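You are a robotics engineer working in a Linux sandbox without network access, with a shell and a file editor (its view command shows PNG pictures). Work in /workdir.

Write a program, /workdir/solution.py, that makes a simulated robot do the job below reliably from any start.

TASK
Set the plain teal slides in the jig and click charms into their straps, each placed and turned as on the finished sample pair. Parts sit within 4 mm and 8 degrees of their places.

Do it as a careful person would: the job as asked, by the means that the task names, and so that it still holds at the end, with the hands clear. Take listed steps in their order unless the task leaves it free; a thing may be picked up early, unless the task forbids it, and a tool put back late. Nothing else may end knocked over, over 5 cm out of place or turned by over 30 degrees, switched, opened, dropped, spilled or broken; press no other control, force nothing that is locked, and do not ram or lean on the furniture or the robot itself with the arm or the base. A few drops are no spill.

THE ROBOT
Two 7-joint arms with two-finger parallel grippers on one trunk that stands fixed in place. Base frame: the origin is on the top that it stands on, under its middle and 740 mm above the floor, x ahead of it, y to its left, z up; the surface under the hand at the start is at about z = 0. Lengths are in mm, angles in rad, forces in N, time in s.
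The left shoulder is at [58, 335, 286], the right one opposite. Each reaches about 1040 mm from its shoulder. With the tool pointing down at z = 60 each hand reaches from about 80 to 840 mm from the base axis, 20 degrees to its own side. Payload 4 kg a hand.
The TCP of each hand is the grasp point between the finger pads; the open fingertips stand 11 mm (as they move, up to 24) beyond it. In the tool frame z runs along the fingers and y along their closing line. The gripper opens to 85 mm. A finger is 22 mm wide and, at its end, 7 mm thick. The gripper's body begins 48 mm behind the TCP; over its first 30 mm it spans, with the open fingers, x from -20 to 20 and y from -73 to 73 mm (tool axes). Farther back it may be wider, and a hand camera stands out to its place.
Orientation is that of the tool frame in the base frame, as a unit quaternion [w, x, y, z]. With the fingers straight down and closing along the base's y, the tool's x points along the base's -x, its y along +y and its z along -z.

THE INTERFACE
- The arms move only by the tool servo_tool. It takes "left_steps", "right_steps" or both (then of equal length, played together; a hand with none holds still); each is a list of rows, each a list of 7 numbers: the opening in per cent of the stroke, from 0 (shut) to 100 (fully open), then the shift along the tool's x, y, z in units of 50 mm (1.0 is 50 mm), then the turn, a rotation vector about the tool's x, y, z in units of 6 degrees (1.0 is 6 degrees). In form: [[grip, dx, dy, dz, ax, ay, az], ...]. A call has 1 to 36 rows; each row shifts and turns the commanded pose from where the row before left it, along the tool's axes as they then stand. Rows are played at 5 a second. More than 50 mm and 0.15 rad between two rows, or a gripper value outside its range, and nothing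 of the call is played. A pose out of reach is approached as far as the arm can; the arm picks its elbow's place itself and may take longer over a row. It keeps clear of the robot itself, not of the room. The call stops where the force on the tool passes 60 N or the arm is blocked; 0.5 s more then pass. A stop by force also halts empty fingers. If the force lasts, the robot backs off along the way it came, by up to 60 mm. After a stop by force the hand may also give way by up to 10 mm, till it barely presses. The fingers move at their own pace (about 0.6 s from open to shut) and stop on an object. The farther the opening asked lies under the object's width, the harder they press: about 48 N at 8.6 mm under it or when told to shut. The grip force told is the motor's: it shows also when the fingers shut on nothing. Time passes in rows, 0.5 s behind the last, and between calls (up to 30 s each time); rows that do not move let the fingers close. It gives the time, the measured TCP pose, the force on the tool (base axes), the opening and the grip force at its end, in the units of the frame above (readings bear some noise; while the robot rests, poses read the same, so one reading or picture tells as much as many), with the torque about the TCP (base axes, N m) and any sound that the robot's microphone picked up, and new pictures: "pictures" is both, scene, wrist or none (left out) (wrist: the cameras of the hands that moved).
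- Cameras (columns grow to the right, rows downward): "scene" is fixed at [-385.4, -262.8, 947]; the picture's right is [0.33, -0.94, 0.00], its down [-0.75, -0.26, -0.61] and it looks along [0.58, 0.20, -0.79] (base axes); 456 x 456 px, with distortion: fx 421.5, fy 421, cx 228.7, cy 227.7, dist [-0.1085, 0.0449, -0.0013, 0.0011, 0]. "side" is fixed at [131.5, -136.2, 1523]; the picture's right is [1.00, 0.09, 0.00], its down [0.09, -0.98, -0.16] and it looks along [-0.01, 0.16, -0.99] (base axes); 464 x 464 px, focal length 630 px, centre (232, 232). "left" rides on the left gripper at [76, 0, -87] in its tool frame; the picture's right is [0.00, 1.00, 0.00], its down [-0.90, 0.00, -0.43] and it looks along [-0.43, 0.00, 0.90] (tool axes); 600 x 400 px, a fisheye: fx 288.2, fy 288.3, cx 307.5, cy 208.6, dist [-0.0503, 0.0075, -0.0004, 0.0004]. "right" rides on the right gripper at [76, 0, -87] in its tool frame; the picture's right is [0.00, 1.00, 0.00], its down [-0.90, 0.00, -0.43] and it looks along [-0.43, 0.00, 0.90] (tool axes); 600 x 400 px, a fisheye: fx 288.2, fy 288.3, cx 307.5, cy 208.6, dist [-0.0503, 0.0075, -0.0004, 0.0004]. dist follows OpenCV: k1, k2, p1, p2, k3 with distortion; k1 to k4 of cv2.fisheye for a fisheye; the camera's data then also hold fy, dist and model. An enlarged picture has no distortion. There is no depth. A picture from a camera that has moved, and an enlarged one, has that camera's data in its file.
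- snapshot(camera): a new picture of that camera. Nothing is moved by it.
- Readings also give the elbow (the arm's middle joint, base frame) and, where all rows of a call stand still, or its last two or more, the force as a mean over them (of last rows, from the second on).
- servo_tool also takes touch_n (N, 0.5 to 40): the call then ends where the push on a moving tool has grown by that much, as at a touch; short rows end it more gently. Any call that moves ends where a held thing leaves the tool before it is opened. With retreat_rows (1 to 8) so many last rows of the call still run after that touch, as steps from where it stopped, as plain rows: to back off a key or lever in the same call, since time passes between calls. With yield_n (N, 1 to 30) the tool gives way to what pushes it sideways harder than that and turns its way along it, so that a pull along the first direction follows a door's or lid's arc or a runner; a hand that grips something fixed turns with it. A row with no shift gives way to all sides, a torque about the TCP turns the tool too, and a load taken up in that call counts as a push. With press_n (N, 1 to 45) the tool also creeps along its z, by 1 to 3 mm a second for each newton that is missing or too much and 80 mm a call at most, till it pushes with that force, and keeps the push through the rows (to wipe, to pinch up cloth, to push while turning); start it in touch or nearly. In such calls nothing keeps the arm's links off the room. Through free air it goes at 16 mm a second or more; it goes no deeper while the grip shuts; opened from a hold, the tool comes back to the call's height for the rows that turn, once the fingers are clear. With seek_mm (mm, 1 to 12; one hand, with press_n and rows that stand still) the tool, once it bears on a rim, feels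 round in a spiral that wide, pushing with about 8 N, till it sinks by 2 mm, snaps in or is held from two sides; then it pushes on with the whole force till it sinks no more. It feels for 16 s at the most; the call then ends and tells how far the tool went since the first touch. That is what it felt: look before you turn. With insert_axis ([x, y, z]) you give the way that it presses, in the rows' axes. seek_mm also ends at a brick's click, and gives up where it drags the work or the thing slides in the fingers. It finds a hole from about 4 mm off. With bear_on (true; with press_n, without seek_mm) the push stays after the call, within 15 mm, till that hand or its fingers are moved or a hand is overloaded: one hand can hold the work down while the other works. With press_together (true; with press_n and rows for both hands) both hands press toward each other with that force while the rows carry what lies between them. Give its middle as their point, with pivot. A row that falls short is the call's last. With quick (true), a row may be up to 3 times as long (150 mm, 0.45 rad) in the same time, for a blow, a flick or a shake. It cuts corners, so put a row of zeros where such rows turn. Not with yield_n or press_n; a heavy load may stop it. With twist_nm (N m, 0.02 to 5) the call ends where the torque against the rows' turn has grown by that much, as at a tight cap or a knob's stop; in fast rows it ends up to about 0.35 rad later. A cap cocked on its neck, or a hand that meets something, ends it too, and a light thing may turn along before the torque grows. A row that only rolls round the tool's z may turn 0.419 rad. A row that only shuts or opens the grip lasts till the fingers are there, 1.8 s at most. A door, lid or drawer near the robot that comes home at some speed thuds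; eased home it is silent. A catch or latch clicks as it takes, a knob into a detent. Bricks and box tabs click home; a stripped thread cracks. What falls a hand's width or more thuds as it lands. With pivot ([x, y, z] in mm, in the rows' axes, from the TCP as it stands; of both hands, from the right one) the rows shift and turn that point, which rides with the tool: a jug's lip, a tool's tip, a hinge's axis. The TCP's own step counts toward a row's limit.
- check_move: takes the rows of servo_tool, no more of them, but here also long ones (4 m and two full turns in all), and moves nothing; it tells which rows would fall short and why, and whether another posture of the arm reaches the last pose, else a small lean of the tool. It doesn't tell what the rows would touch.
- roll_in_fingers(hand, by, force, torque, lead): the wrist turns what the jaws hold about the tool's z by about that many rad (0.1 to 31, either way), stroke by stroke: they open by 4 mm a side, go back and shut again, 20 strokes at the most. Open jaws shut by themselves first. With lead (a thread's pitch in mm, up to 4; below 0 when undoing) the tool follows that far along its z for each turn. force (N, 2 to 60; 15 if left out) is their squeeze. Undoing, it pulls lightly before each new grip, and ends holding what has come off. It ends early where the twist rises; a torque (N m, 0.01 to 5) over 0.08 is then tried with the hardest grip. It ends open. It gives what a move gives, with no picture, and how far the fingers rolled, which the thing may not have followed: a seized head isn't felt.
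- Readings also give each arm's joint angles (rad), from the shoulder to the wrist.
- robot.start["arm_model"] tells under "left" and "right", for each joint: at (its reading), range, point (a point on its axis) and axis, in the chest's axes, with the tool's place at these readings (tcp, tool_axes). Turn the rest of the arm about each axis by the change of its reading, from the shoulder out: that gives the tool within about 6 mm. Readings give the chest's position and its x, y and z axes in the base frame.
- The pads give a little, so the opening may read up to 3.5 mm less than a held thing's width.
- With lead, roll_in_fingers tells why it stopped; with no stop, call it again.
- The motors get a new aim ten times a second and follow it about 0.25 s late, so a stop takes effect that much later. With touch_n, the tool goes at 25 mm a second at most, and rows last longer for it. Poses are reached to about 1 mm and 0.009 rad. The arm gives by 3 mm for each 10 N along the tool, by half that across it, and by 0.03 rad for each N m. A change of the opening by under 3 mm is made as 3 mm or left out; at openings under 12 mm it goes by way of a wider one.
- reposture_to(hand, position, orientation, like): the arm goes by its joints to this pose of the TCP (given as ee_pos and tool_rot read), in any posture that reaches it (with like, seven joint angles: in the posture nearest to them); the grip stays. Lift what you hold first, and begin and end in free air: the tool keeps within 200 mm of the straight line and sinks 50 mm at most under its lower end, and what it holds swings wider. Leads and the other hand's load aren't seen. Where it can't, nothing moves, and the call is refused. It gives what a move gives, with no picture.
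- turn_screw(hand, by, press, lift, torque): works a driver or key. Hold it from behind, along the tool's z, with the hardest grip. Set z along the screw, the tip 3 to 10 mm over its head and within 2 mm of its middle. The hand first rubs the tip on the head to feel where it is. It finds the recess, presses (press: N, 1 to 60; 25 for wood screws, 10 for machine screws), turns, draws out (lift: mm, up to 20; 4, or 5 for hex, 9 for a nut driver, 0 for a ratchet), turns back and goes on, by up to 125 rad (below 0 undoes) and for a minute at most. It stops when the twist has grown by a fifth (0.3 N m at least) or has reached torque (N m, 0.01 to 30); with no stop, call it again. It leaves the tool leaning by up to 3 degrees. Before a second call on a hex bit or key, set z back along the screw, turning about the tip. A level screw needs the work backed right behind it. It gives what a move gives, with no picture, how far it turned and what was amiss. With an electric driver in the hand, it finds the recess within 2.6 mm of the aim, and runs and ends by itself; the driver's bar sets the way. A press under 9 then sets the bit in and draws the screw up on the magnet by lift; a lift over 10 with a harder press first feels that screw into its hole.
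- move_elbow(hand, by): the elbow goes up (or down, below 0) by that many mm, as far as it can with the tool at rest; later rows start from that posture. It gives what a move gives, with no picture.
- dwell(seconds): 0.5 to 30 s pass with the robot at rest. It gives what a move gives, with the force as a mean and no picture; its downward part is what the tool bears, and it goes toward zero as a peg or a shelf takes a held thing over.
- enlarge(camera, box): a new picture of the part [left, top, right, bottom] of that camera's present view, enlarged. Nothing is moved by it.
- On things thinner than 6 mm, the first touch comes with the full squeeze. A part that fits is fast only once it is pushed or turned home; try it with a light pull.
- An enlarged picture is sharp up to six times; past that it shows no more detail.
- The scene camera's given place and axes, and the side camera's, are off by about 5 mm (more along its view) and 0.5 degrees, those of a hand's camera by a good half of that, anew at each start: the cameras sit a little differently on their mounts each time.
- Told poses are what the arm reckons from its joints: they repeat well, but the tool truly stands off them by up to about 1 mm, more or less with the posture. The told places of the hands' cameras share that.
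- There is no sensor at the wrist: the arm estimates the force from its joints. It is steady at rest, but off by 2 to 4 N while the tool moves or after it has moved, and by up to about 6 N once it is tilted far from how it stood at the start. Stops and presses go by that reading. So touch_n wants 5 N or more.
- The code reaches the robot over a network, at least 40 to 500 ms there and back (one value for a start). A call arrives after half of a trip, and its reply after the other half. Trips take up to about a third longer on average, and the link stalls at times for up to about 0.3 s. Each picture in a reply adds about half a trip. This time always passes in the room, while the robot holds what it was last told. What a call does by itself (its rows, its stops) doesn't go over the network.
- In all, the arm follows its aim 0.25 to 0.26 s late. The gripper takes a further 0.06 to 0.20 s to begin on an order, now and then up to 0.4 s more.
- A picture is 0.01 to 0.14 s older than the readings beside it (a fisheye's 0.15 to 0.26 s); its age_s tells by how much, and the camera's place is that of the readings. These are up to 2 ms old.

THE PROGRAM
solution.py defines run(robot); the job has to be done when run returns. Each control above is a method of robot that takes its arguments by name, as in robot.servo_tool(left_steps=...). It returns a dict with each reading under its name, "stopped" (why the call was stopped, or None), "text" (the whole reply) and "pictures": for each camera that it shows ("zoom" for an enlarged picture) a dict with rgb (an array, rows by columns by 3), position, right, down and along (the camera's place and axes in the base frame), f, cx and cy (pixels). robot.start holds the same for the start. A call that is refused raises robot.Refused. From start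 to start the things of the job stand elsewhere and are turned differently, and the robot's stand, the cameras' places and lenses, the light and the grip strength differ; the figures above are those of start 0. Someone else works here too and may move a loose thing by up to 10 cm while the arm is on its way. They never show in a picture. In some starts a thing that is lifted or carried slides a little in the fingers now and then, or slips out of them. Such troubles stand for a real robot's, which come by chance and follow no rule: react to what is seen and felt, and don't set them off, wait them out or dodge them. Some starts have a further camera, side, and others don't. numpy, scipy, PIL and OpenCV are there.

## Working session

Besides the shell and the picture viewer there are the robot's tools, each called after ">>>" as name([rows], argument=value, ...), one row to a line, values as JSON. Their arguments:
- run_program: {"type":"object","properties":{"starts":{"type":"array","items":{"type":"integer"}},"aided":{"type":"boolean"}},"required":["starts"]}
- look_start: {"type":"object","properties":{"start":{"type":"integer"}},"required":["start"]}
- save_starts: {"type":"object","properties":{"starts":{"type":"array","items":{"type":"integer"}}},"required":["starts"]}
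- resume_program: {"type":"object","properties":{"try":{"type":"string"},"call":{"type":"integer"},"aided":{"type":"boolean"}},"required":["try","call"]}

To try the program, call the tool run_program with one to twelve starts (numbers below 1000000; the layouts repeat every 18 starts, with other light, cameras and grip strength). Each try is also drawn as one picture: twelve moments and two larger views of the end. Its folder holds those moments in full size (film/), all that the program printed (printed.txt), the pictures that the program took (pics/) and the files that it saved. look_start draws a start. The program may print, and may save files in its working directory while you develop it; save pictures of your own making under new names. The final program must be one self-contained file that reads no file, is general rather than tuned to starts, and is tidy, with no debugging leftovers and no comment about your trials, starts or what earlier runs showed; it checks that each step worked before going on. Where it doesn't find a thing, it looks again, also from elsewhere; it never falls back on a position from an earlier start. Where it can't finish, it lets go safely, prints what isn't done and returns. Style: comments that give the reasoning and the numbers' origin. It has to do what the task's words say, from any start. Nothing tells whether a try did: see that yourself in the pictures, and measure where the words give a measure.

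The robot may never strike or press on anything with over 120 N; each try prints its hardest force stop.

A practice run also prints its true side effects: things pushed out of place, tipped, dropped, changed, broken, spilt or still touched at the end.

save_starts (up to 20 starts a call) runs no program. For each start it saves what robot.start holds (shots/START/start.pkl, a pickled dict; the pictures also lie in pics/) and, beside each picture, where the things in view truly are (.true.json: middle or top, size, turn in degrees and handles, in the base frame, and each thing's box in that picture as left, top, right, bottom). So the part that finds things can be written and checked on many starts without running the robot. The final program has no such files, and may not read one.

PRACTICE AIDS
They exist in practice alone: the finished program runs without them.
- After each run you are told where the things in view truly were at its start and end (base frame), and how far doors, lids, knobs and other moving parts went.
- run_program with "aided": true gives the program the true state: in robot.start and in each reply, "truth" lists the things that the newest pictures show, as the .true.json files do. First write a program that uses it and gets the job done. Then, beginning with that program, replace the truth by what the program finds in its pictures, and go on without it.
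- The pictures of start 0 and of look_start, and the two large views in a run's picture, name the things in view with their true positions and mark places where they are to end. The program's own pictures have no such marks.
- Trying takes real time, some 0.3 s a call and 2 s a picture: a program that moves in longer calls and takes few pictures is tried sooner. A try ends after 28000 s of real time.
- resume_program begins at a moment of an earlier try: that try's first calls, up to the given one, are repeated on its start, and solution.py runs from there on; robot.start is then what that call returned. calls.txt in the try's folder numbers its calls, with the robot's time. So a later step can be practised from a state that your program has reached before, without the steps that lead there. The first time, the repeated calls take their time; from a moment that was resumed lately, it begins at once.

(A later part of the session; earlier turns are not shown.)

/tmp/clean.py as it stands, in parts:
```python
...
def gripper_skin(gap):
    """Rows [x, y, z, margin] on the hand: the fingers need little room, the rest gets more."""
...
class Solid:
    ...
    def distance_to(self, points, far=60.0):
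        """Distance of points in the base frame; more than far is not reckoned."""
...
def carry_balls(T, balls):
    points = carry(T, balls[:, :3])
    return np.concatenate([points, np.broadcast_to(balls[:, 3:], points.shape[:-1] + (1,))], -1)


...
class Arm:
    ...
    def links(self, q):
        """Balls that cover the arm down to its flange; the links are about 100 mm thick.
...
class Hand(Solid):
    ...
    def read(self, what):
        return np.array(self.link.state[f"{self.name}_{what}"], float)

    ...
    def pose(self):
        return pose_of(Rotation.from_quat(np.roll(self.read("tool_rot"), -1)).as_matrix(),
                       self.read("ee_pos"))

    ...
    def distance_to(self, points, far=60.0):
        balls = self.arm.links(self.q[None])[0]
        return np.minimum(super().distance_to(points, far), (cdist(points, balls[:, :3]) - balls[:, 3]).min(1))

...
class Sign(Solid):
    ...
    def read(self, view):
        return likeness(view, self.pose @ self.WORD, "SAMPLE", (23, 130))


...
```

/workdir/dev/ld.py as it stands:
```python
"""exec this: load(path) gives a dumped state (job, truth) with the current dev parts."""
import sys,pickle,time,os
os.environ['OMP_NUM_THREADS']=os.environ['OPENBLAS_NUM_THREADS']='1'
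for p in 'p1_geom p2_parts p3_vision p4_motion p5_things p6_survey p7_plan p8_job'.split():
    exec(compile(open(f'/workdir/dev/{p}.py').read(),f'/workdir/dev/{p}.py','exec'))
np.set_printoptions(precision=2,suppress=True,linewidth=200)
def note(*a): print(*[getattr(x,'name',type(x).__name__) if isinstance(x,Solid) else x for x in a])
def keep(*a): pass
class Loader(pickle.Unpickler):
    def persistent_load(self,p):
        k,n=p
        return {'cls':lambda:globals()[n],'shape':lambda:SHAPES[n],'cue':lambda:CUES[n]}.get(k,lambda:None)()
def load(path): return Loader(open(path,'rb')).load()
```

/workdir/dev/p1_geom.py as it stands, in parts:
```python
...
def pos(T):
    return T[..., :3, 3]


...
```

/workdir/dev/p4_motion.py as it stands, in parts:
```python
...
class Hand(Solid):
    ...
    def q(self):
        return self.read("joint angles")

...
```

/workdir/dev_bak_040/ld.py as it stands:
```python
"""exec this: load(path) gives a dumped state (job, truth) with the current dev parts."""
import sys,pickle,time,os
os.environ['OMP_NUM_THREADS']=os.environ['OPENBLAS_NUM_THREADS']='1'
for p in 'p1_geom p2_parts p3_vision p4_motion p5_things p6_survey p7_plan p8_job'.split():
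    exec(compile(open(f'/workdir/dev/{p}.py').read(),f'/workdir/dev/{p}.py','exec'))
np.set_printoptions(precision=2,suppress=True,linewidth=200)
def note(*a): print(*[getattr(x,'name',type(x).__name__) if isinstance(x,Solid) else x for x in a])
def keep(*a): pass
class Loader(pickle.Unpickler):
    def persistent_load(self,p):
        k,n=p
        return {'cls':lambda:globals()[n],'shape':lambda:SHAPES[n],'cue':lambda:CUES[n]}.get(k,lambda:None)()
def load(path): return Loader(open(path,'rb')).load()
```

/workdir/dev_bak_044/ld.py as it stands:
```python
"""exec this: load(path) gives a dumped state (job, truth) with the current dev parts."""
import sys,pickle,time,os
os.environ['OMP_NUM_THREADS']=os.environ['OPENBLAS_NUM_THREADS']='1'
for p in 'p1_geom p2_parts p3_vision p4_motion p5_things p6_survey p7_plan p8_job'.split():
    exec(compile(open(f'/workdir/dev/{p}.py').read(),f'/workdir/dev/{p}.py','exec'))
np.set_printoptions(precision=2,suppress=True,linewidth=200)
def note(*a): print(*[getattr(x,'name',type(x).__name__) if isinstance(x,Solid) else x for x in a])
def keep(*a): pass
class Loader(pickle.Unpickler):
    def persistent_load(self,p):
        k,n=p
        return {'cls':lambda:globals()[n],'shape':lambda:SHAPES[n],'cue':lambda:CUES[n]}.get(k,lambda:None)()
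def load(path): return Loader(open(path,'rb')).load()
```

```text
Both slides are finished.
 449   726 real 647 cpu 45

start 131: the program ran to its end; ended at 767 s after 546 calls; force stops 0; side effects: none; picture: runs/044_start131/film.png
truly, at the start (base frame, mm): plain teal left-foot slide middle [362.0, 287.0, 30.0], turned 1.0 degrees; plain teal right-foot slide middle [174.0, 70.0, 30.0], turned -92.0 degrees; star charm middle [398.0, -208.0, 8.0], turned -125.0 degrees; heart charm middle [220.0, -429.0, 8.0], turned -47.0 degrees; fish charm middle [307.0, -397.0, 7.0], turned 176.0 degrees; flower charm middle [201.0, -245.0, 11.0], turned 179.0 degrees; flower charm middle [106.0, -214.0, 9.0], turned -80.0 degrees; star charm middle [330.0, -463.0, 9.0], turned -97.0 degrees; heart charm middle [113.0, -135.0, 11.0], turned -177.0 degrees; fish charm middle [443.0, -316.0, 7.0], turned -15.0 degrees; finished left-foot sample middle [525.0, -52.0, 38.0], turned -90.0 degrees; finished right-foot sample middle [525.0, -158.0, 38.0], turned -90.0 degrees; sample sign middle [534.0, -325.0, 46.0], turned -90.0 degrees; cloud charm middle [365.0, -336.0, 15.0], turned -150.0 degrees; sandal strap middle [435.0, -670.0, 35.0], turned -95.0 degrees; leaf charm middle [315.0, -285.0, 15.0], turned -75.0 degrees
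truly, at the end (base frame, mm): plain teal left-foot slide middle [260.0, -53.0, 39.0], turned -91.0 degrees; plain teal right-foot slide middle [260.0, -159.0, 39.0], turned -90.0 degrees; star charm middle [310.0, -39.0, 70.0], turned 126.0 degrees; heart charm middle [274.0, -144.0, 70.0], turned -90.0 degrees; fish charm middle [275.0, -38.0, 70.0], turned -91.0 degrees; flower charm middle [274.0, -67.0, 70.0], turned 90.0 degrees; flower charm middle [310.0, -144.0, 70.0], turned -90.0 degrees; star charm middle [311.0, -174.0, 70.0], turned -90.0 degrees; heart charm middle [310.0, -68.0, 70.0], turned -90.0 degrees; fish charm middle [274.0, -174.0, 70.0], turned -90.0 degrees
 shut 0.71 13.9 45.7
 466   655 refit fish charm [-0.2  0.  -0.1] [-0.2  0.4 -5.1] 0.91 95 [-2.8  0. ]
 467   655 refit right slide [ 0.4  0.2 -0. ] [-0.  0.  0.] 1.0 26 [0 0]
 469   659 insert short 1.13 [ 0.8 -1.1  2.2] [0. 0. 0.]
 472   662 refit fish charm [ 0.1 -0.8 -0.2] [-0.3  0.1 -0.1] 0.95 149 [0 0]
 472   662 offset 1.3 0.3
 477   670 press 20 [ 0.9 -0.6 -1. ] [-1.   3.4 19.2] 0
 478   671   > servo_tool None ['heard: snap']
 478   671 press 28 [ 0.6 -0.4 -2.1] [-2.6  7.7 28.2] 1
 479   673 ===== the fish charm on the left slide
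 479   673 plan: handover to left slide
 479   673 take fish charm right 0.77 lean 1.0 width 6.0
 485   683 refit fish charm [ 0.3 -0.4 -0.1] [ 0.5  0.5 -0. ] 0.93 160 [0 0]
 488   688 shut 0.58 6.1 44.2
 492   696 take fish charm left 1.95 lean 45.0 width 14.2
 496   704 refit fish charm [ 0.3 -0.2  0.6] [ 0.3 -1.5 -1.2] 0.97 149 [0 0]
 499   709 shut 1.06 13.9 46.1
 507   725 refit fish charm [-0.  -0.  -0.6] [-0.5  0.6 -2.4] 0.85 98 [0 0]
 508   725 refit left slide [ 1.1  1.1 -0. ] [-0.  0. -0.] 1.0 26 [0 0]
 510   728 insert short 1.28 [0.4 0.8 3.9] [0. 0. 0.]
 513   731 refit fish charm [ 0.1 -0.3  0. ] [-0.1 -0.1 -0.9] 0.99 149 [0 0]
 513   731 offset 1.3 0.9
 518   738   > servo_tool None ['heard: snap']
 518   738 press 20 [-0.2 -0.  -2.1] [-2.7  3.7 19.4] 1
 523   743 inspect left [260.2 -52.4  37. ] 135
 523   743 refit left slide [-0.   0.3 -0. ] [ 0.   0.  -0.7] 0.92 467 [0 0]
 523   743 refit Jig [ 0.4  0.3 -0. ] [-0. -0.  0.] 0.89 345 [0 0]
 523   743 misfit left slide [ 0.1 -0.5  0. ] -0.66 abs [260.2 -52.    9. ] [ 260.9 -104.5   -0. ]
 526   745 inspect left [ 259.5 -157.9   37. ] 135
 526   745 refit right slide [ 0.4 -1.2 -0. ] [ 0.  -0.   0.2] 0.94 469 [0 0]
 526   745 refit Jig [-0.2 -0.6 -0. ] [-0.  0.  0.] 0.9 382 [0 0]
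 526   745 misfit right slide [-0.1 -1.   0. ] 0.36 abs [ 259.9 -159.2    9. ] [ 260.7 -105.1   -0. ]
 532   749 strap [91.8 91.6 95.  92.9] fish charm heart charm star charm flower charm
 532   749 check heart [[0.  0.1]]
 532   749 check flower [[0.3 0.4]]
 532   749 check star [[0.4 0.6]]
 532   749 check fish [[0.3 0.8]]
 538   754 strap [74.  80.4 69.3 68.4] flower charm fish charm heart charm star charm
 544   761 strap [92.4 96.5 96.5 93.9] flower charm fish charm heart charm star charm
 544   761 check heart [[1.1 0.1]]
 544   761 check flower [[1.5 0.7]]
 544   761 check star [[1.3 0.8]]
 544   761 check fish [[1.5 0.3]]
Both slides are finished.
 546   767 real 730 cpu 53

start 132: the program ran to its end; ended at 971 s after 621 calls; force stops 0; side effects: none; picture: runs/044_start132/film.png
truly, at the start (base frame, mm): plain teal left-foot slide middle [370.0, 361.0, 30.0], turned 88.0 degrees; plain teal right-foot slide middle [225.0, 197.0, 30.0], turned -69.0 degrees; star charm middle [260.0, -346.0, 9.0], turned -104.0 degrees; heart charm middle [164.0, -142.0, 11.0], turned 14.0 degrees; fish charm middle [23.0, -104.0, 7.0], turned 101.0 degrees; flower charm middle [188.0, -306.0, 9.0], turned 62.0 degrees; flower charm middle [395.0, -128.0, 9.0], turned -168.0 degrees; star charm middle [442.0, -154.0, 9.0], turned -18.0 degrees; heart charm middle [91.0, -250.0, 11.0], turned -97.0 degrees; fish charm middle [438.0, -200.0, 7.0], turned -83.0 degrees; finished left-foot sample middle [525.0, 48.0, 38.0], turned -90.0 degrees; finished right-foot sample middle [525.0, -58.0, 38.0], turned -90.0 degrees; cloud charm middle [365.0, -236.0, 15.0], turned -150.0 degrees; leaf charm middle [315.0, -185.0, 15.0], turned -75.0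 degrees; charm rack middle [265.0, -210.0, 7.0], turned -90.0 degrees; sample sign middle [534.0, -225.0, 46.0], turned -90.0 degrees
truly, at the end (base frame, mm): plain teal left-foot slide middle [259.0, 48.0, 39.0], turned -90.0 degrees; plain teal right-foot slide middle [260.0, -58.0, 39.0], turned -89.0 degrees; star charm middle [312.0, -72.0, 70.0], turned -89.0 degrees; heart charm middle [309.0, 34.0, 70.0], turned -88.0 degrees; fish charm middle [274.0, 63.0, 70.0], turned -92.0 degrees; flower charm middle [311.0, -42.0, 70.0], turned 30.0 degrees; flower charm middle [274.0, 34.0, 70.0], turned -149.0 degrees; star charm middle [310.0, 64.0, 70.0], turned -18.0 degrees; heart charm middle [274.0, -43.0, 70.0], turned -89.0 degrees; fish charm middle [275.0, -72.0, 70.0], turned -91.0 degrees
-1.1  0.2] [ 0.5 -1.6  1. ] 0.97 157 [0 0]
 538   841 shut 1.05 14.1 46.8
 547   856 refit fish charm [-0.3  0.2 -0.5] [ 0.7  2.2 -2.2] 0.75 110 [ 1.4 -2.4]
 548   856 refit left slide [-0.7  0.1 -0. ] [-0. -0.  0.] 1.0 26 [0 0]
 550   861 insert rubs 6.14
 551   862 insert short 1.87 [-0.1  2.5  3. ] [0. 0. 0.]
 554   866 refit fish charm [0.2 0.1 0.1] [-0.  -0.3 -1.8] 0.98 149 [0 0]
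 554   866 offset 1.4 1.8
 559   875 press 20 [ 0.2 -0.1 -1.4] [-1.6 -2.4 18.9] 0
 560   877   > servo_tool None ['heard: snap']
 560   877 press 28 [ 0.1 -0.4 -2.5] [-3.8 -3.8 28.1] 1
 561   879 ===== the fish charm on the right slide
 561   879 plan: handover to right slide
 561   879 take fish charm right 0.95 lean 0.0 width 6.0
 565   885 refit fish charm [-0.2  0.5 -0.2] [-0.2  1.  -0.3] 0.88 93 [0 0]
 568   890 shut 1.23 5.6 44.7
 571   894 take fish charm left 1.91 lean 45.0 width 14.2
 576   908 refit fish charm [-0.1  1.3 -1.1] [0.3 1.4 1.8] 0.97 151 [0 0]
 579   913 shut 0.84 13.6 46.7
 586   925 refit fish charm [ 0.6 -0.6 -0.9] [-0.2  0.1 -4.4] 0.91 93 [-2.8  0. ]
 587   925 refit right slide [ 0.1  0.1 -0. ] [-0.  0.  0.] 1.0 26 [0 0]
 589   929 insert short 1.27 [-0.5  1.3  2.8] [0. 0. 0.]
 592   933 refit fish charm [ 0.3 -0.5 -0.1] [-0.4 -0.  -0.3] 0.93 149 [0 0]
 592   933 offset 1.2 0.5
 597   940   > servo_tool None ['heard: snap']
 597   940 press 20 [-0.  -0.3 -2.3] [-2.6  7.1 20.3] 1
 602   946 inspect left [260.  -56.5  37. ] 135
 602   946 refit right slide [ 0.3 -1.  -0. ] [-0.   0.   0.1] 0.86 468 [0 0]
 602   946 refit Jig [ 0.9  0.9 -0. ] [ 0.   0.  -0.2] 0.77 391 [ 1.4 -2.4]
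 602   946 misfit right slide [ 0.1 -0.1  0. ] 0.56 abs [260.3 -57.6   9. ] [261.1  -4.4  -0. ]
 606   952 inspect left [257.5  48.   37. ] 135
 606   952 refit left slide [ 1.7  0.6 -0. ] [-0.  -0.   0.6] 0.89 470 [0 0]
 606   952 refit Jig [-0.7 -0.8 -0. ] [ 0.  -0.   0.2] 0.94 362 [0 0]
 606   952 misfit left slide [-0.5  0.7  0. ] 0.45 abs [259.2  48.6   9. ] [260.5  -5.2  -0. ]
 613   958 strap [83.8 87.1 85.7 89.7] fish charm heart charm star charm flower charm
 613   958 check heart [[0.4 1.3]]
 613   958 check flower [[0.4 0. ]]
 613   958 check star [[0.7 0. ]]
 613   958 check fish [[0.6 0. ]]
 619   965 strap [95.9 95.4 97.1 98.1] flower charm fish charm heart charm star charm
 619   965 check heart [[0.1 1.5]]
 619   965 check flower [[0.5 0.5]]
 619   965 check star [[0.3 0.2]]
 619   965 check fish [[0.4 2.4]]
Both slides are finished.
 621   970 real 860 cpu 81

start 140: the program ran to its end; ended at 854 s after 500 calls; force stops 0; side effects: none; picture: runs/044_start140/film.png
truly, at the start (base frame, mm): plain teal left-foot slide middle [258.0, 350.0, 30.0], turned 45.0 degrees; plain teal right-foot slide middle [249.0, 135.0, 30.0], turned -82.0 degrees; star charm middle [123.0, -259.0, 9.0], turned -46.0 degrees; heart charm middle [504.0, -257.0, 8.0], turned -115.0 degrees; fish charm middle [395.0, -189.0, 7.0], turned 159.0 degrees; flower charm middle [69.0, -64.0, 9.0], turned 20.0 degrees; flower charm middle [193.0, -360.0, 9.0], turned 5.0 degrees; star charm middle [380.0, -357.0, 9.0], turned 162.0 degrees; heart charm middle [124.0, -119.0, 11.0], turned -119.0 degrees; fish charm middle [315.0, -194.0, 9.0], turned -27.0 degrees; sandal strap middle [485.0, -620.0, 35.0], turned -95.0 degrees; sample sign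 middle [584.0, -275.0, 46.0], turned -90.0 degrees; finished left-foot sample middle [575.0, -2.0, 38.0], turned -90.0 degrees; cloud charm middle [415.0, -286.0, 15.0], turned -150.0 degrees; left-foot massage sole middle [315.0, -545.0, 15.0], turned -92.0 degrees; finished right-foot sample middle [575.0, -108.0, 38.0], turned -90.0 degrees
truly, at the end (base frame, mm): plain teal left-foot slide middle [310.0, -3.0, 39.0], turned -91.0 degrees; plain teal right-foot slide middle [311.0, -109.0, 39.0], turned -90.0 degrees; star charm middle [361.0, 12.0, 70.0], turned -91.0 degrees; heart charm middle [324.0, -94.0, 70.0], turned -89.0 degrees; fish charm middle [324.0, 12.0, 70.0], turned -92.0 degrees; flower charm middle [361.0, -94.0, 70.0], turned 29.0 degrees; flower charm middle [324.0, -17.0, 70.0], turned -30.0 degrees; star charm middle [361.0, -124.0, 70.0], turned -162.0 degrees; heart charm middle [359.0, -18.0, 70.0], turned -90.0 degrees; fish charm middle [325.0, -124.0, 70.0], turned -91.0 degrees
.2 1.9
 406   697 press 20 [ 0.6 -0.7 -1.5] [-6.8  5.1 20.6] 0
 407   699   > servo_tool None ['heard: snap']
 407   699 press 28 [ 0.3 -0.6 -2.2] [-7.4  6.8 26.6] 1
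 408   701 ===== the fish charm on the left slide
 408   701 plan: relocate
 408   701 take fish charm left 1.67 lean 0.0 width 24.8
 412   706 refit fish charm [ 0.4  0.3 -0.3] [ 0.3 -0.  -0.4] 0.91 180 [0 0]
 415   712 shut 0.47 24.4 43.4
 425   729 inspect left [469.7 179.9   0. ] 170
 431   735 charm fish [468. 182.  10.] 0.97 [469.9 180.1   7.2] [-0.4  0.9  0. ]
 431   735 plan: handover to left slide
 431   735 take fish charm right 0.92 lean 0.0 width 6.0
 437   747 refit fish charm [ 0.3 -0.6  0.2] [-0.3  0.3  0.2] 0.96 160 [0 0]
 440   753 shut 1.34 6.0 41.0
 444   760 take fish charm left 1.97 lean 45.0 width 14.2
 449   770 refit fish charm [ 0.9 -0.1 -0. ] [-0.4 -0.  -0.8] 0.97 149 [0 0]
 452   776 shut 0.2 14.0 42.5
 460   796 refit fish charm [ 0.4  0.6 -0.2] [ 0.4  0.7 -1.3] 0.87 110 [0 0]
 461   796 refit left slide [ 0.7 -0.2 -0. ] [-0.  0. -0.] 1.0 26 [0 0]
 463   800 insert short 1.15 [-1.6  0.9  4.4] [0. 0. 0.]
 466   804 refit fish charm [ 0.5 -1.2 -0.7] [-0.2 -0.3 -0.6] 0.98 150 [0 0]
 466   804 offset 1.4 0.7
 471   812   > servo_tool None ['heard: snap']
 471   812 press 20 [-0.  -0.2 -1.8] [-5.8  6.6 20. ] 1
 476   818 inspect left [ 309.5 -108.    37. ] 135
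 476   818 refit right slide [ 0.5 -0.9 -0. ] [ 0.   0.  -0.2] 0.94 470 [0 0]
 476   818 refit Jig [-0.4  1.3 -0. ] [ 0.  -0.  -0.2] 0.79 388 [ 1.4 -2.4]
 476   818 misfit right slide [ 0.1 -0.9  0. ] 0.37 abs [ 310.  -108.8    9. ] [310.7 -54.9  -0. ]
 480   824 inspect left [309.   -1.5  37. ] 135
 480   824 refit left slide [ 1.1 -1.1 -0. ] [ 0.  -0.  -0.1] 0.9 470 [0 0]
 480   824 refit Jig [-0.2 -0.7 -0. ] [ 0. -0. -0.] 0.77 359 [ 1.4 -2.4]
 480   824 misfit left slide [0.4 0.1 0. ] -0.62 abs [310.1  -2.6   9. ] [310.5 -55.7  -0. ]
 486   831 strap [84.6 83.7 74.9 80.1] fish charm heart charm star charm flower charm
 486   831 check heart [[1.  0.6]]
 486   831 check flower [[0.9 0.2]]
 486   831 check star [[0.9 0.4]]
 486   831 check fish [[0.7 1.6]]
 492   839 strap [61.1 69.9 68.3 64.2] flower charm fish charm heart charm star charm
 498   848 strap [94.8 94.3 88.6 95.4] flower charm fish charm heart charm star charm
 498   848 check heart [[1.1 0.4]]
 498   848 check flower [[0.6 0.5]]
 498   848 check star [[1.6 0. ]]
 498   848 check fish [[1.3 0.5]]
Both slides are finished.
 500   854 real 785 cpu 57

start 156: the program ran to its end; ended at 996 s after 525 calls; force stops 0; side effects: none; picture: runs/044_start156/film.png
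truly, at the start (base frame, mm): plain teal left-foot slide middle [296.0, 173.0, 30.0], turned -90.0 degrees; plain teal right-foot slide middle [284.0, 38.0, 30.0], turned 83.0 degrees; star charm middle [78.0, -191.0, 9.0], turned -73.0 degrees; heart charm middle [15.0, -250.0, 8.0], turned 178.0 degrees; fish charm middle [121.0, -122.0, 7.0], turned 2.0 degrees; flower charm middle [235.0, -288.0, 9.0], turned 121.0 degrees; flower charm middle [438.0, -352.0, 9.0], turned 111.0 degrees; star charm middle [54.0, -438.0, 9.0], turned 158.0 degrees; heart charm middle [228.0, -479.0, 11.0], turned 68.0 degrees; fish charm middle [453.0, -478.0, 7.0], turned 79.0 degrees; sandal strap middle [435.0, -720.0, 35.0], turned -95.0 degrees; left-foot massage sole middle [265.0, -645.0, 15.0], turned -92.0 degrees; finished left-foot sample middle [525.0, -102.0, 38.0], turned -90.0 degrees; large red knob middle [322.0, -761.0, 12.0], turned -90.0 degrees; small white knob middle [274.0, -761.0, 11.0], turned -90.0 degrees; finished right-foot sample middle [525.0, -208.0, 38.0], turned -90.0 degrees
truly, at the end (base frame, mm): plain teal left-foot slide middle [259.0, -103.0, 39.0], turned -90.0 degrees; plain teal right-foot slide middle [261.0, -207.0, 39.0], turned -90.0 degrees; star charm middle [312.0, -222.0, 70.0], turned -90.0 degrees; heart charm middle [309.0, -118.0, 70.0], turned -90.0 degrees; fish charm middle [274.0, -88.0, 70.0], turned -91.0 degrees; flower charm middle [311.0, -192.0, 70.0], turned -149.0 degrees; flower charm middle [273.0, -117.0, 70.0], turned 150.0 degrees; star charm middle [309.0, -88.0, 70.0], turned 126.0 degrees; heart charm middle [274.0, -192.0, 70.0], turned -90.0 degrees; fish charm middle [275.0, -222.0, 70.0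], turned -91.0 degrees
1.9] [-4.5 10.6 26.4] 1
 435   826 ===== the fish charm on the left slide
 435   826 plan: handover to left slide
 435   826 take fish charm left 0.81 lean 0.0 width 6.0
 439   831 refit fish charm [-0.2  0.3 -0.1] [-0.1 -0.2 -0.1] 0.86 159 [0 0]
 442   838 shut 0.73 6.0 36.4
 446   847 take fish charm right 1.67 lean 45.0 width 14.2
 452   863 refit fish charm [-0.  -0.3 -0.1] [-0.3  0.2 -0.4] 0.96 150 [0 0]
 455   870 shut 0.85 14.0 38.9
 464   892 refit fish charm [ 0.2  0.4 -0.9] [-0.  -0.1 -4.7] 0.99 109 [0 0]
 465   892 refit left slide hidden
 467   896 insert short 9.18 [-1.9 -3.2  0.5] [0. 0. 0.]
 470   901 insert short 2.79 [-2.2 -1.6  1.3] [-0.  -2.4  0. ]
 473   905 refit fish charm [-0.2 -2.1  0.9] [ 0.4 -0.3 -0.6] 0.98 150 [1.4 2.4]
 473   905 offset 3.0 0.8
 478   914 press 20 [ 0.6  0.2 -2.1] [-3.3 -5.  20.5] 0
 479   916   > servo_tool None ['heard: snap']
 479   916 press 28 [ 0.5 -0.1 -3.2] [-4.  -6.1 26.4] 1
 484   924 inspect right [ 258.  -100.7   37. ] 135
 484   924 refit left slide [ 0.5 -2.1 -0. ] [ 0.  -0.   0.2] 0.89 466 [0 0]
 484   924 refit Jig [-0.9 -1.3  0. ] [ 0.  -0.  -0.1] 0.86 347 [0 0]
 484   924 misfit left slide [-0.6 -0.1 -0. ] -0.46 abs [ 258.5 -102.9    9. ] [ 259.8 -155.7   -0. ]
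 488   931 inspect right [ 260.5 -210.1   37. ] 135
 488   931 refit right slide [ 0.6 -0.5 -0. ] [ 0.  0. -0.] 0.91 470 [0 0]
 488   931 refit Jig [ 1.  1. -0.] [ 0. -0. -0.] 0.97 366 [0 0]
 488   931 misfit right slide [ 1.1 -2.8  0. ] -0.35 abs [ 261.1 -210.5    9. ] [ 260.9 -154.7   -0. ]
 488   931 take right slide left -0.09 lean 0.0 width 70
 494   945 refit right slide [ 0.3 -0.9 -1.6] [-0.1 -0.2  0.1] 0.94 381 [0 0]
 503   963 shut 1.54 67.2 38.8
 510   973 inspect left [ 260.  -207.7   37. ] 135
 510   973 refit right slide [-0.5 -0.2 -0. ] [-0.  -0.   0.1] 0.9 470 [0 0]
 510   973 refit Jig [-1.5 -1.2  0. ] [-0.   0.  -0.1] 0.98 342 [0 0]
 510   973 misfit right slide [1. 1. 0.] 0.16 abs [ 259.5 -207.9    9. ] [ 259.4 -155.9   -0. ]
 516   980 strap [88.1 93.8 96.8 90.4] fish charm heart charm star charm flower charm
 516   980 check heart [[0.2 0.1]]
 516   980 check flower [[0.6 0.6]]
 516   980 check star [[0.6 0.2]]
 516   980 check fish [[0.4 1.1]]
 523   989 strap [93.1 94.  91.9 95.2] flower charm fish charm heart charm star charm
 523   989 check heart [[0.6 0.3]]
 523   989 check flower [[0.9 0.2]]
 523   989 check star [[0.5 0.2]]
 523   989 check fish [[0.8 0.7]]
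Both slides are finished.
 525   996 real 854 cpu 57
```

```bash
cd /workdir; ls runs/044_start123; for d in runs/044_*; do echo "== $d"; grep -h "Setback\|Not done\|Traceback\|uncover\|plan: free\|pop\|thud\|  > servo_tool stop" $d/printed.txt | cut -c1-170; done
```

```text
calls.txt
film
film.png
pics
printed.txt
solution.py
state_136_recover.pkl
state_312_recover.pkl
state_406_recover.pkl
state_504_recover.pkl
views.pkl
== runs/044_start123
Setback: the fingers shut to 46.5 mm on the left slide.
Setback: the fingers met something 14.9 mm short of the star charm.
 406   717   > servo_tool stopped in row 19 (left hand): the held thing left the tool; the commanded pose is now the measured one ['heard: thud']
Setback: something slipped out of the left hand.
== runs/044_start124
Setback: the right slide is not where it was.
 128   152   > servo_tool stopped in row 2 (right hand): the held thing left the tool; the commanded pose is now the measured one []
Setback: something slipped out of the right hand.
Setback: the left slide is not to be seen in its pocket.
 423   578   > servo_tool stopped in row 6 (left hand): the held thing left the tool; the commanded pose is now the measured one ['heard: thud']
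Setback: something slipped out of the left hand.
== runs/044_start125
Setback: the fingers shut to 46.0 mm on the right slide.
 154   200   > servo_tool stopped in row 12 (left hand): the held thing left the tool; the commanded pose is now the measured one []
Setback: something slipped out of the left hand.
Setback: the fingers shut to 56.1 mm on the left slide.
== runs/044_start126
Setback: the left slide is not where it was.
 365   540   > servo_tool stopped in row 7 (left hand): the held thing left the tool; the commanded pose is now the measured one []
Setback: something slipped out of the left hand.
 388   576   > servo_tool stopped in row 8 (left hand): the held thing left the tool; the commanded pose is now the measured one []
Setback: something slipped out of the left hand.
Setback: the fish charm lies too close to a slide, and has to wait.
 440   665 plan: free fish charm right slide True
 498   763 plan: free fish charm right slide True
== runs/044_start127
== runs/044_start128
== runs/044_start129
== runs/044_start130
== runs/044_start131
 364   505   > servo_tool stopped in row 13 (right hand): the held thing left the tool; the commanded pose is now the measured one ['heard: thud']
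Setback: something slipped out of the right hand.
 428   598   > servo_tool stopped in row 4 (right hand): the held thing left the tool; the commanded pose is now the measured one []
Setback: something slipped out of the right hand.
== runs/044_start132
Setback: the flower charm is not where it was.
Setback: the fish charm is not where it was.
 501   781   > servo_tool stopped in row 8 (left hand): the held thing left the tool; the commanded pose is now the measured one []
Setback: something slipped out of the left hand.
== runs/044_start140
Setback: the right slide is not where it was.
== runs/044_start156
 160   292   > servo_tool stopped in row 7 (right hand): the held thing left the tool; the commanded pose is now the measured one []
Setback: something slipped out of the right hand.
```

View /workdir/runs/044_start156/film.png

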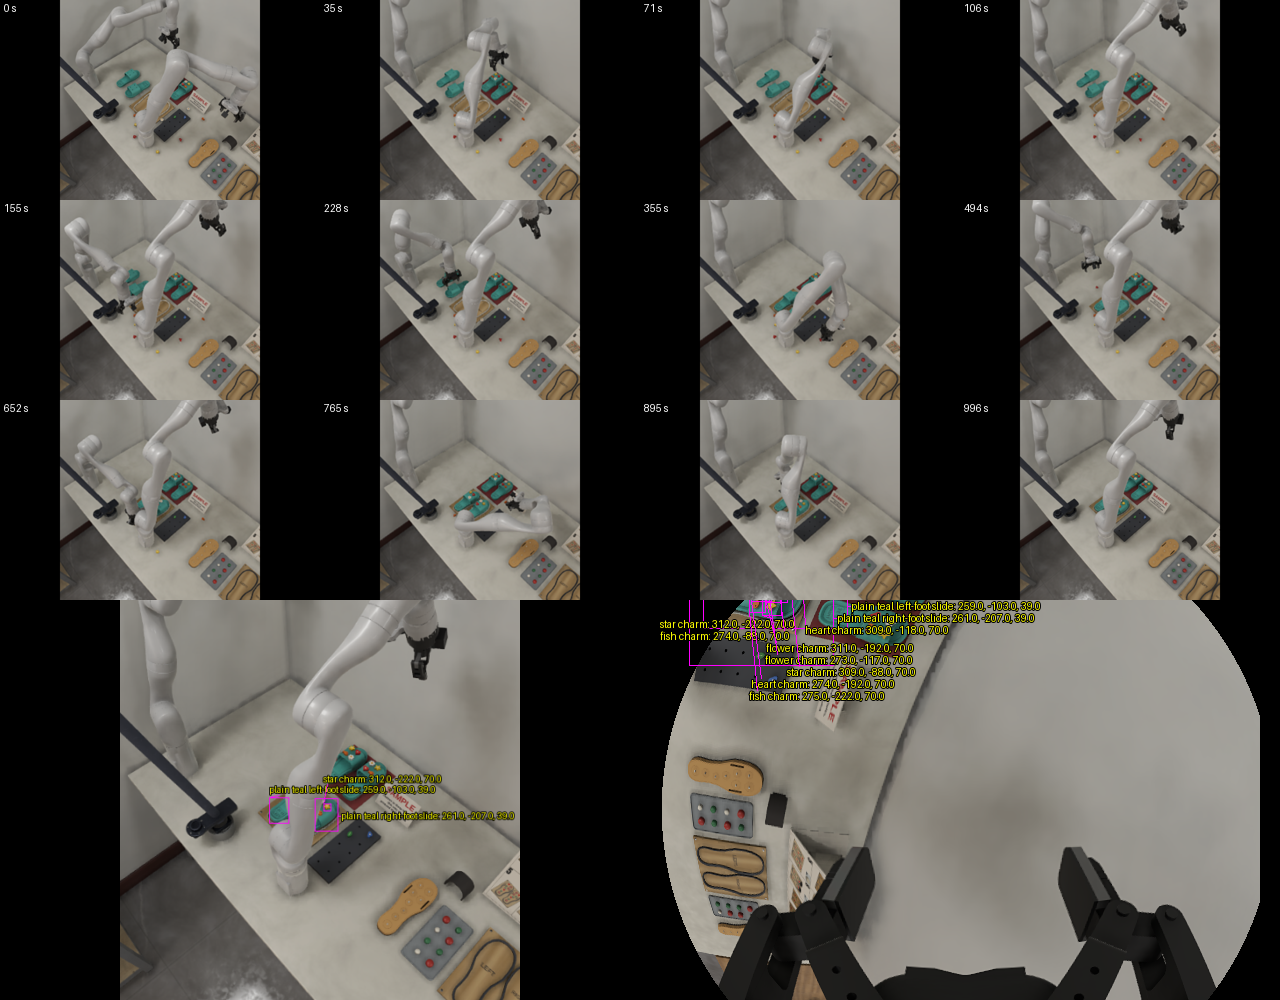

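```bash
cd /workdir; for s in 123 125; do echo "=== $s"; grep -n -B9 -A9 "fingers shut to\|fingers met" runs/044_start$s/printed.txt | cut -c1-170; done
```

```text
=== 123
41- 119   193 refit right slide [-0.5  1.4  2.8] [-0.5  2.4 -0.2] 0.92 208 [0 0]
42- 121   198 seat short 4.1
43- 126   206 inspect right [257.5 -57.6  37. ] 135
44- 126   206 refit right slide [ 1.9 -0.1 -0. ] [ 0.  -0.  -0.3] 0.87 271 [0 0]
45- 126   206 refit Jig [ 0.6 -0.1 -0. ] [-0. -0. -0.] 0.93 543 [0 0]
46- 126   206 misfit right slide [1.3 0.  0. ] -0.27 abs [259.4 -57.7   9. ] [260.2  -4.7  -0. ]
47- 126   206 take left slide left -0.49 lean 11.0 width 78.0
48- 133   218 refit left slide [ 0.3  1.4 -0.8] [ 0.4 -1.  -0.3] 0.88 228 [0 0]
49- 136   226 shut 0.78 46.5 0.0
50:Setback: the fingers shut to 46.5 mm on the left slide.
51- 141   234 inspect left [321.1 397.2  -0. ] 170
52- 144   236 inspect left [408. 392.  30.] 141
53- 144   236 flat [412.  390.2  -0. ] 40.7 [0.76, 0.38, 0.27, 0.23]
54- 144   236 flat [412.  390.2  -0. ] 40.7 [0.76, 0.35, 0.27, 0.24]
55- 144   236 refit left slide [-0.  0. -0.] [ 0. -0. -0.] 0.76 270 [ 1.4 -2.4]
56- 144   236 slide 1 False [412.  390.2  -0. ] 40.67 [-0.  -0.  57.3]
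57- 144   236 take left slide left -0.45 lean 0.0 width 78.0
58- 148   244 refit left slide [ 0.7  2.1 -1.4] [ 0.4 -1.4 -0.4] 0.9 220 [0 0]
59- 156   260 shut 0.49 48.6 13.3
--
127- 296   510 insert short 1.47 [ 1.1 -0.2  2.5] [0. 0. 0.]
128- 299   513 refit star charm [-0.5 -0.4 -0.1] [-0.1 -0.1  0. ] 0.98 180 [0 0]
129- 299   513 offset 1.3 0.1
130- 304   522   > servo_tool None ['heard: snap']
131- 304   522 press 20 [ 0.3 -0.1 -2.1] [-3.1  4.2 20.2] 1
132- 305   524 ===== the star charm on the left slide
133- 305   524 plan: direct to left slide
134- 305   524 take star charm left 0.92 lean 16.0 width 24.0
135- 310   537 refit star charm [ 0.1  0.3 -0.3] [ 2.2 -1.5  0.8] 0.96 184 [0 0]
136:Setback: the fingers met something 14.9 mm short of the star charm.
137- 320   554 inspect left [  61.7 -247.4    0. ] 170
138- 329   567 charm star [  62. -248.   10.] 0.86 [  61.5 -247.6    8. ] [0. 0. 1.]
139- 329   567 plan: direct to left slide
140- 329   567 take star charm left 0.13 lean 31.0 width 24.0
141- 335   585 refit star charm [-0.1 -0.1  0.1] [ 1.  -1.   0.3] 0.95 184 [0 0]
142- 338   592 shut 0.88 24.1 37.1
143- 342   599 refit star charm [-0.6 -0.3 -0.3] [-0.  -0.4  0.7] 0.91 176 [0 0]
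144- 343   599 refit left slide [-1.4 -0.2  0. ] [0.  0.  0.5] 1.0 52 [0 0]
145- 345   603 insert short 1.21 [-1.6  0.3  4.2] [0. 0. 0.]
=== 125
32-  66    79 charm flower [ 446. -122.   12.] 0.88 [ 441.2 -118.2    7.7] [ 0.5 -0.4  0.7]
33-  72    87 charm flower [136. -36.  12.] 0.93 [137.  -34.5   7.8] [0. 0. 1.]
34-  78    93 charm star [ 464. -326.   10.] 0.96 [ 464.5 -323.4    8.2] [-0. -0.  1.]
35-  84   101 charm star [ 308. -140.   10.] 0.82 [ 306.1 -137.6   10.6] [ 1.  -0.1  0. ]
36-  90   108 charm fish [ 340. -278.   10.] 0.93 [ 340.8 -277.2    7.6] [-0.5 -0.9 -0. ]
37-  96   115 charm fish [ 492. -186.   10.] 0.81 [ 492.4 -189.4    7.5] [-0.3  0.9  0. ]
38-  96   115 take right slide right -0.15 lean 0.0 width 78.0
39- 100   122 refit right slide [ 0.5  1.3 -1.4] [ 1.5 -1.1  0.2] 0.94 220 [0 0]
40- 103   128 shut 0.69 46.0 0.0
41:Setback: the fingers shut to 46.0 mm on the right slide.
42- 108   133 inspect right [334.7 201.1  -0. ] 170
43- 111   135 inspect right [316. 256.  30.] 141
44- 111   135 flat [314.2 258.4  -0. ] 18.4 [0.77, 0.33, 0.3, 0.3]
45- 111   135 flat [314.2 258.6  -0. ] 18.1 [0.84, 0.35, 0.32, 0.29]
46- 111   135 refit right slide [-0.  0. -0.] [-0. -0.  0.] 0.84 269 [0 0]
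47- 111   135 slide -1 False [314.2 258.6  -0. ] 18.09 [-0.   0.  57.3]
48- 111   135 take right slide right -0.33 lean 0.0 width 78.0
49- 115   139 refit right slide [ 1.1  0.1 -0.9] [ 1.5 -1.   0.2] 0.94 220 [0 0]
50- 118   146 shut 0.47 48.1 10.8
--
69- 159   205 inspect left [305.3 151.7   0. ] 170
70- 162   207 inspect left [308. 216.  30.] 141
71- 162   207 flat [305.6 217.   -0. ] -46.7 [0.79, 0.39, 0.25, 0.23]
72- 162   207 flat [305.6 217.   -0. ] -46.7 [0.79, 0.37, 0.23, 0.21]
73- 162   207 refit left slide [ 0.  0. -0.] [-0.  0. -0.] 0.79 271 [ 1.4 -2.4]
74- 162   207 slide 1 False [305.6 217.   -0. ] -46.68 [ 0.   0.  57.3]
75- 162   207 take left slide right -0.43 lean 0.0 width 78.0
76- 168   218 refit left slide [ 0.1 -1.  -1.3] [-1.1 -1.2  0.4] 0.93 220 [0 0]
77- 171   225 shut 0.45 56.1 0.7
78:Setback: the fingers shut to 56.1 mm on the left slide.
79- 176   230 inspect right [305.7 216.   -0. ] 170
80- 179   232 inspect right [312. 216.  30.] 141
81- 179   232 flat [307.1 219.6  -0. ] -46.4 [0.79, 0.34, 0.32, 0.29]
82- 179   232 flat [307.1 219.6  -0. ] -46.3 [0.79, 0.35, 0.32, 0.28]
83- 179   232 refit left slide [-0. -0. -0.] [ 0. -0.  0.] 0.79 271 [ 1.4 -2.4]
84- 179   232 slide 1 False [307.1 219.6  -0. ] -46.34 [-0.  -0.  57.3]
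85- 179   232 take left slide right -0.44 lean 7.0 width 78.0
86- 183   236 refit left slide [-0.1 -1.8 -1.7] [-0.8 -1.3  0.4] 0.9 219 [0 0]
87- 186   243 shut 0.7 47.7 10.0
```

```bash
cd /workdir; awk '$1>=355 && $1<=575 || /Setback/' runs/044_start126/printed.txt | grep -v "refit Jig" | cut -c1-150
```

```text
Setback: the left slide is not where it was.
 355   524 ===== the fish charm on the left slide
 355   524 plan: relocate
 355   524 take fish charm left 1.27 lean 0.0 width 21.4
 359   531 refit fish charm [ 0.1  0.4 -0.2] [-0.1  0.7 -0.1] 0.98 143 [0 0]
 362   536 shut 0.24 21.1 34.8
 365   540   > servo_tool stopped in row 7 (left hand): the held thing left the tool; the commanded pose is now the measured one []
Setback: something slipped out of the left hand.
 371   547 inspect left [310.6  48.6   0. ] 170
 377   552 charm fish [281.2 -14.7  35. ] 0.84 [279.4 -18.3  36.5] [ 0.2  1.  -0. ]
 377   552 plan: relocate
 377   552 take fish charm left 0.49 lean 20.0 width 24.7
 382   567 refit fish charm [-0.4 -0.2  0.3] [ 0.7 -0.3  0.2] 0.93 179 [0 0]
 385   572 shut 0.8 24.4 34.4
 388   576   > servo_tool stopped in row 8 (left hand): the held thing left the tool; the commanded pose is now the measured one []
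Setback: something slipped out of the left hand.
 396   590 inspect right [ 384.1 -135.2    0. ] 170
 402   596 charm fish [ 328. -244.   10.] 0.86 [ 325.2 -241.4    7.6] [ 0.3 -1.  -0. ]
 402   596 plan: handover to left slide
 402   596 take fish charm right 0.31 lean 15.0 width 6.0
 406   604 refit fish charm [ 0.3 -0.2 -0.2] [-0.3 -0.2 -0.7] 0.94 93 [0 0]
 409   609 shut 0.75 5.9 33.8
 412   618 take fish charm left 1.32 lean 45.0 width 14.2
 417   626 refit fish charm [ 0.6  1.1 -0.5] [ 0.4  1.2 -0.8] 0.97 148 [0 0]
 420   631 shut 0.84 13.9 35.1
 428   649 refit fish charm [ 0.9 -0.4 -0.6] [ 1.1 -0.1 -6. ] 0.93 91 [-2.8  0. ]
 429   649 refit left slide [ 1.1 -0.3 -0. ] [ 0.   0.  -0.1] 1.0 26 [0 0]
 431   653 insert short 1.09 [ 0.  -0.5  4.1] [0. 0. 0.]
 434   656 refit fish charm [ 0.7 -0.5  0.1] [-0.2 -0.4 -0.2] 0.98 159 [0 0]
 434   656 offset 1.5 0.5
 439   664   > servo_tool None ['heard: snap']
 439   664 press 20 [-0.7 -0.4 -2.3] [-4.4  0.5 19.8] 1
 440   665 ===== the fish charm on the right slide
Setback: the fish charm lies too close to a slide, and has to wait.
 440   665 ===== the fish charm on the right slide
 440   665 plan: free fish charm right slide True
 440   665 take right slide left -0.84 lean 31.0 width 70
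 445   674 refit right slide [ 5.3 -1.7 -0.9] [-0.4  0.1 -0.3] 0.94 324 [0 0]
 448   681 shut 1.3 70.3 15.2
 476   737 seat short 4.27
 482   747 inspect left [500. 300.   0.] 170
 485   750 inspect left [400 300   0] 200
 488   753 inspect left [690 300   0] 200
 491   756 inspect left [400   0   0] 200
 498   763 charm fish [284.  -14.6  35. ] 0.7 [281.9 -17.2  36.3] [0.2 1.  0.1]
 498   763 plan: free fish charm right slide True
 498   763 take right slide left -0.86 lean 31.0 width 70
 502   771 refit right slide [ 7.2 -0.4 -0.9] [0.1 0.1 1.1] 0.94 327 [0 0]
 511   792 shut 0.88 70.3 31.0
 536   843 seat short 8.02
 542   853 inspect left [500. 300.   0.] 170
 548   858 charm fish [436. 302.  10.] 0.9 [437.8 301.1   7.2] [-0.9  0.5  0. ]
 551   862 inspect left [309.4  -9.3  37. ] 135
 551   862 refit right slide [-1.9 -0.2 -0. ] [-0.   0.   2.3] 0.88 423 [0 0]
 551   862 misfit right slide [-2.  -2.2  0. ] 2.17 abs [307.5  -9.4   9. ] [310.6  45.8  -0. ]
 551   862 take right slide left -0.07 lean 0.0 width 70
 555   867 refit right slide [ 2.7  0.7 -0.7] [0.8 1.1 0.5] 0.89 336 [0 0]
 564   882 shut 0.75 67.7 34.5
 571   892 inspect left [309.5  -7.2  37. ] 135
 571   892 refit right slide [-1.   0.1 -0. ] [ 0.   0.  -0.5] 0.77 422 [ 1.4 -2.4]
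 571   892 misfit right slide [-0.9  0.3  0. ] -0.39 abs [308.5  -7.2   9. ] [310.6  45.5  -0. ]
 571   892 plan: handover to right slide
 571   892 take fish charm left 0.93 lean 0.0 width 6.0
 575   899 refit fish charm [-0.1 -0.1 -0.2] [ 1.  -0.6 -0.4] 0.91 95 [0 0]
```

```bash
cd /workdir; sed -n 308,316p runs/044_start123/calls.txt | cut -c1-260; echo; sed -n 444,480p runs/044_start126/calls.txt | cut -c1-150; cat > /tmp/t10.py <<'EOF'
exec(open('/workdir/dev/ld.py').read())
S=load('/workdir/runs/044_start123/state_312_recover.pkl'); job=S['job']; h=job.hands[0]
print('tool',pos(h.pose),h.pose[:3,2],'force',h.read('force'),'torque',h.read('ft_torque'),'q',h.q)
balls=carry_balls(h.pose,gripper_skin(round(h.gap)))
arm=h.arm.links(h.q[None])[0]
for s in job.room.solids:
    if s is h or s in h.stand: continue
    d=s.distance_to(balls[:,:3],200.); e=s.distance_to(arm[:,:3],200.)-arm[:,3]
    if min(d.min(),e.min())<45: print(getattr(s,'name',type(s).__name__),pos(s.pose) if hasattr(s,'pose') else '', 'hand',d.min().round(1),gripper_skin(round(h.gap))[d.argmin()],'arm',e.min().round(1),e.argmin())
print(job.link.state['text'][:900])
EOF
python /tmp/t10.py
```

```text
308 535.7 s servo_tool
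309 537.2 s move_elbow
310 537.6 s enlarge
311 539.2 s servo_tool
312 541.5 s servo_tool
313 543.4 s servo_tool
314 545.1 s servo_tool
315 547.1 s servo_tool
316 547.8 s check_move

444 674.4 s move_elbow
445 674.5 s enlarge
446 676.1 s servo_tool
447 679.2 s servo_tool
448 681.4 s servo_tool
449 683.6 s servo_tool
450 684.0 s check_move
451 692.1 s servo_tool
452 693.0 s servo_tool
453 694.2 s move_elbow
454 694.5 s check_move
455 697.2 s servo_tool
456 699.4 s move_elbow
457 700.0 s check_move
458 701.8 s servo_tool
459 702.3 s check_move
460 705.2 s servo_tool
461 706.9 s move_elbow
462 707.6 s check_move
463 710.6 s servo_tool
464 711.3 s check_move
465 714.5 s servo_tool
466 714.7 s check_move
467 718.0 s servo_tool
468 719.2 s move_elbow
469 719.5 s check_move
470 721.6 s servo_tool
471 722.1 s check_move
472 730.1 s servo_tool
473 731.0 s servo_tool
474 733.0 s move_elbow
475 734.0 s servo_tool
476 737.4 s servo_tool
477 739.1 s servo_tool
478 741.0 s servo_tool
479 742.7 s servo_tool
480 742.9 s check_move
tool [  59.  -243.9   50.5] [ 0.14 -0.21 -0.97] force [ 0.9  0.6 -0.2] torque [0.16 0.15 0.06] q [ 1.55  0.8  -0.17  1.61  0.52  0.6   2.03]
right [ 546.6 -329.7  628.1] hand 40.3 [ -34.24  -16.49 -202.      4.  ] arm 30.0 20
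Rod [  60.03 -329.91    0.  ] hand 2.6 [-56. -17. -84.   4.] arm 34.3 23
Rod [  60.03 -329.91  285.8 ] hand 42.9 [ -34.24  -16.49 -227.      4.  ] arm 32.6 17
star charm [  61.71 -247.37    7.87] hand 7.9 [11.   15.5  23.62  0.  ] arm 136.2 21
clock: 541.5
left_ee_pos: [59.0, -243.9, 50.5]
left_tool_rot: [0.114, 0.461, 0.878, -0.06]
left_force: [0.9, 0.6, -0.2]
left_ft_torque: [0.16, 0.15, 0.06]
left_finger_gap: 30.8
left_gripper_force: 0.0
left_joint angles: [1.553, 0.803, -0.171, 1.606, 0.522, 0.604, 2.033]
left_elbow: [71.0, 27.9, 578.9]
right_ee_pos: [546.6, -329.7, 628.1]
right_tool_rot: [-0.062, 0.94, -0.238, 0.237]
right_force: [-0.1, 0.1, 4.4]
right_ft_torque: [-0.1, 0.15, -0.02]
right_finger_gap: 0.0
right_gripper_force: 29.9
right_joint angles: [0.41, 0.269, 0.808, 0.627, -0.363, 1.822, -0.346]
right_elbow: [170.1, -290.1, 689.9]
left joints allow a turn about the tool's z of: [0.0, -0.349]
chest position: [0.1, 0.1, 285.8]
chest axes: [[1.0, 0.0, 0.0], [0.0, 1.0, 0.0], [0.0, 0.0, 1.0]]
```

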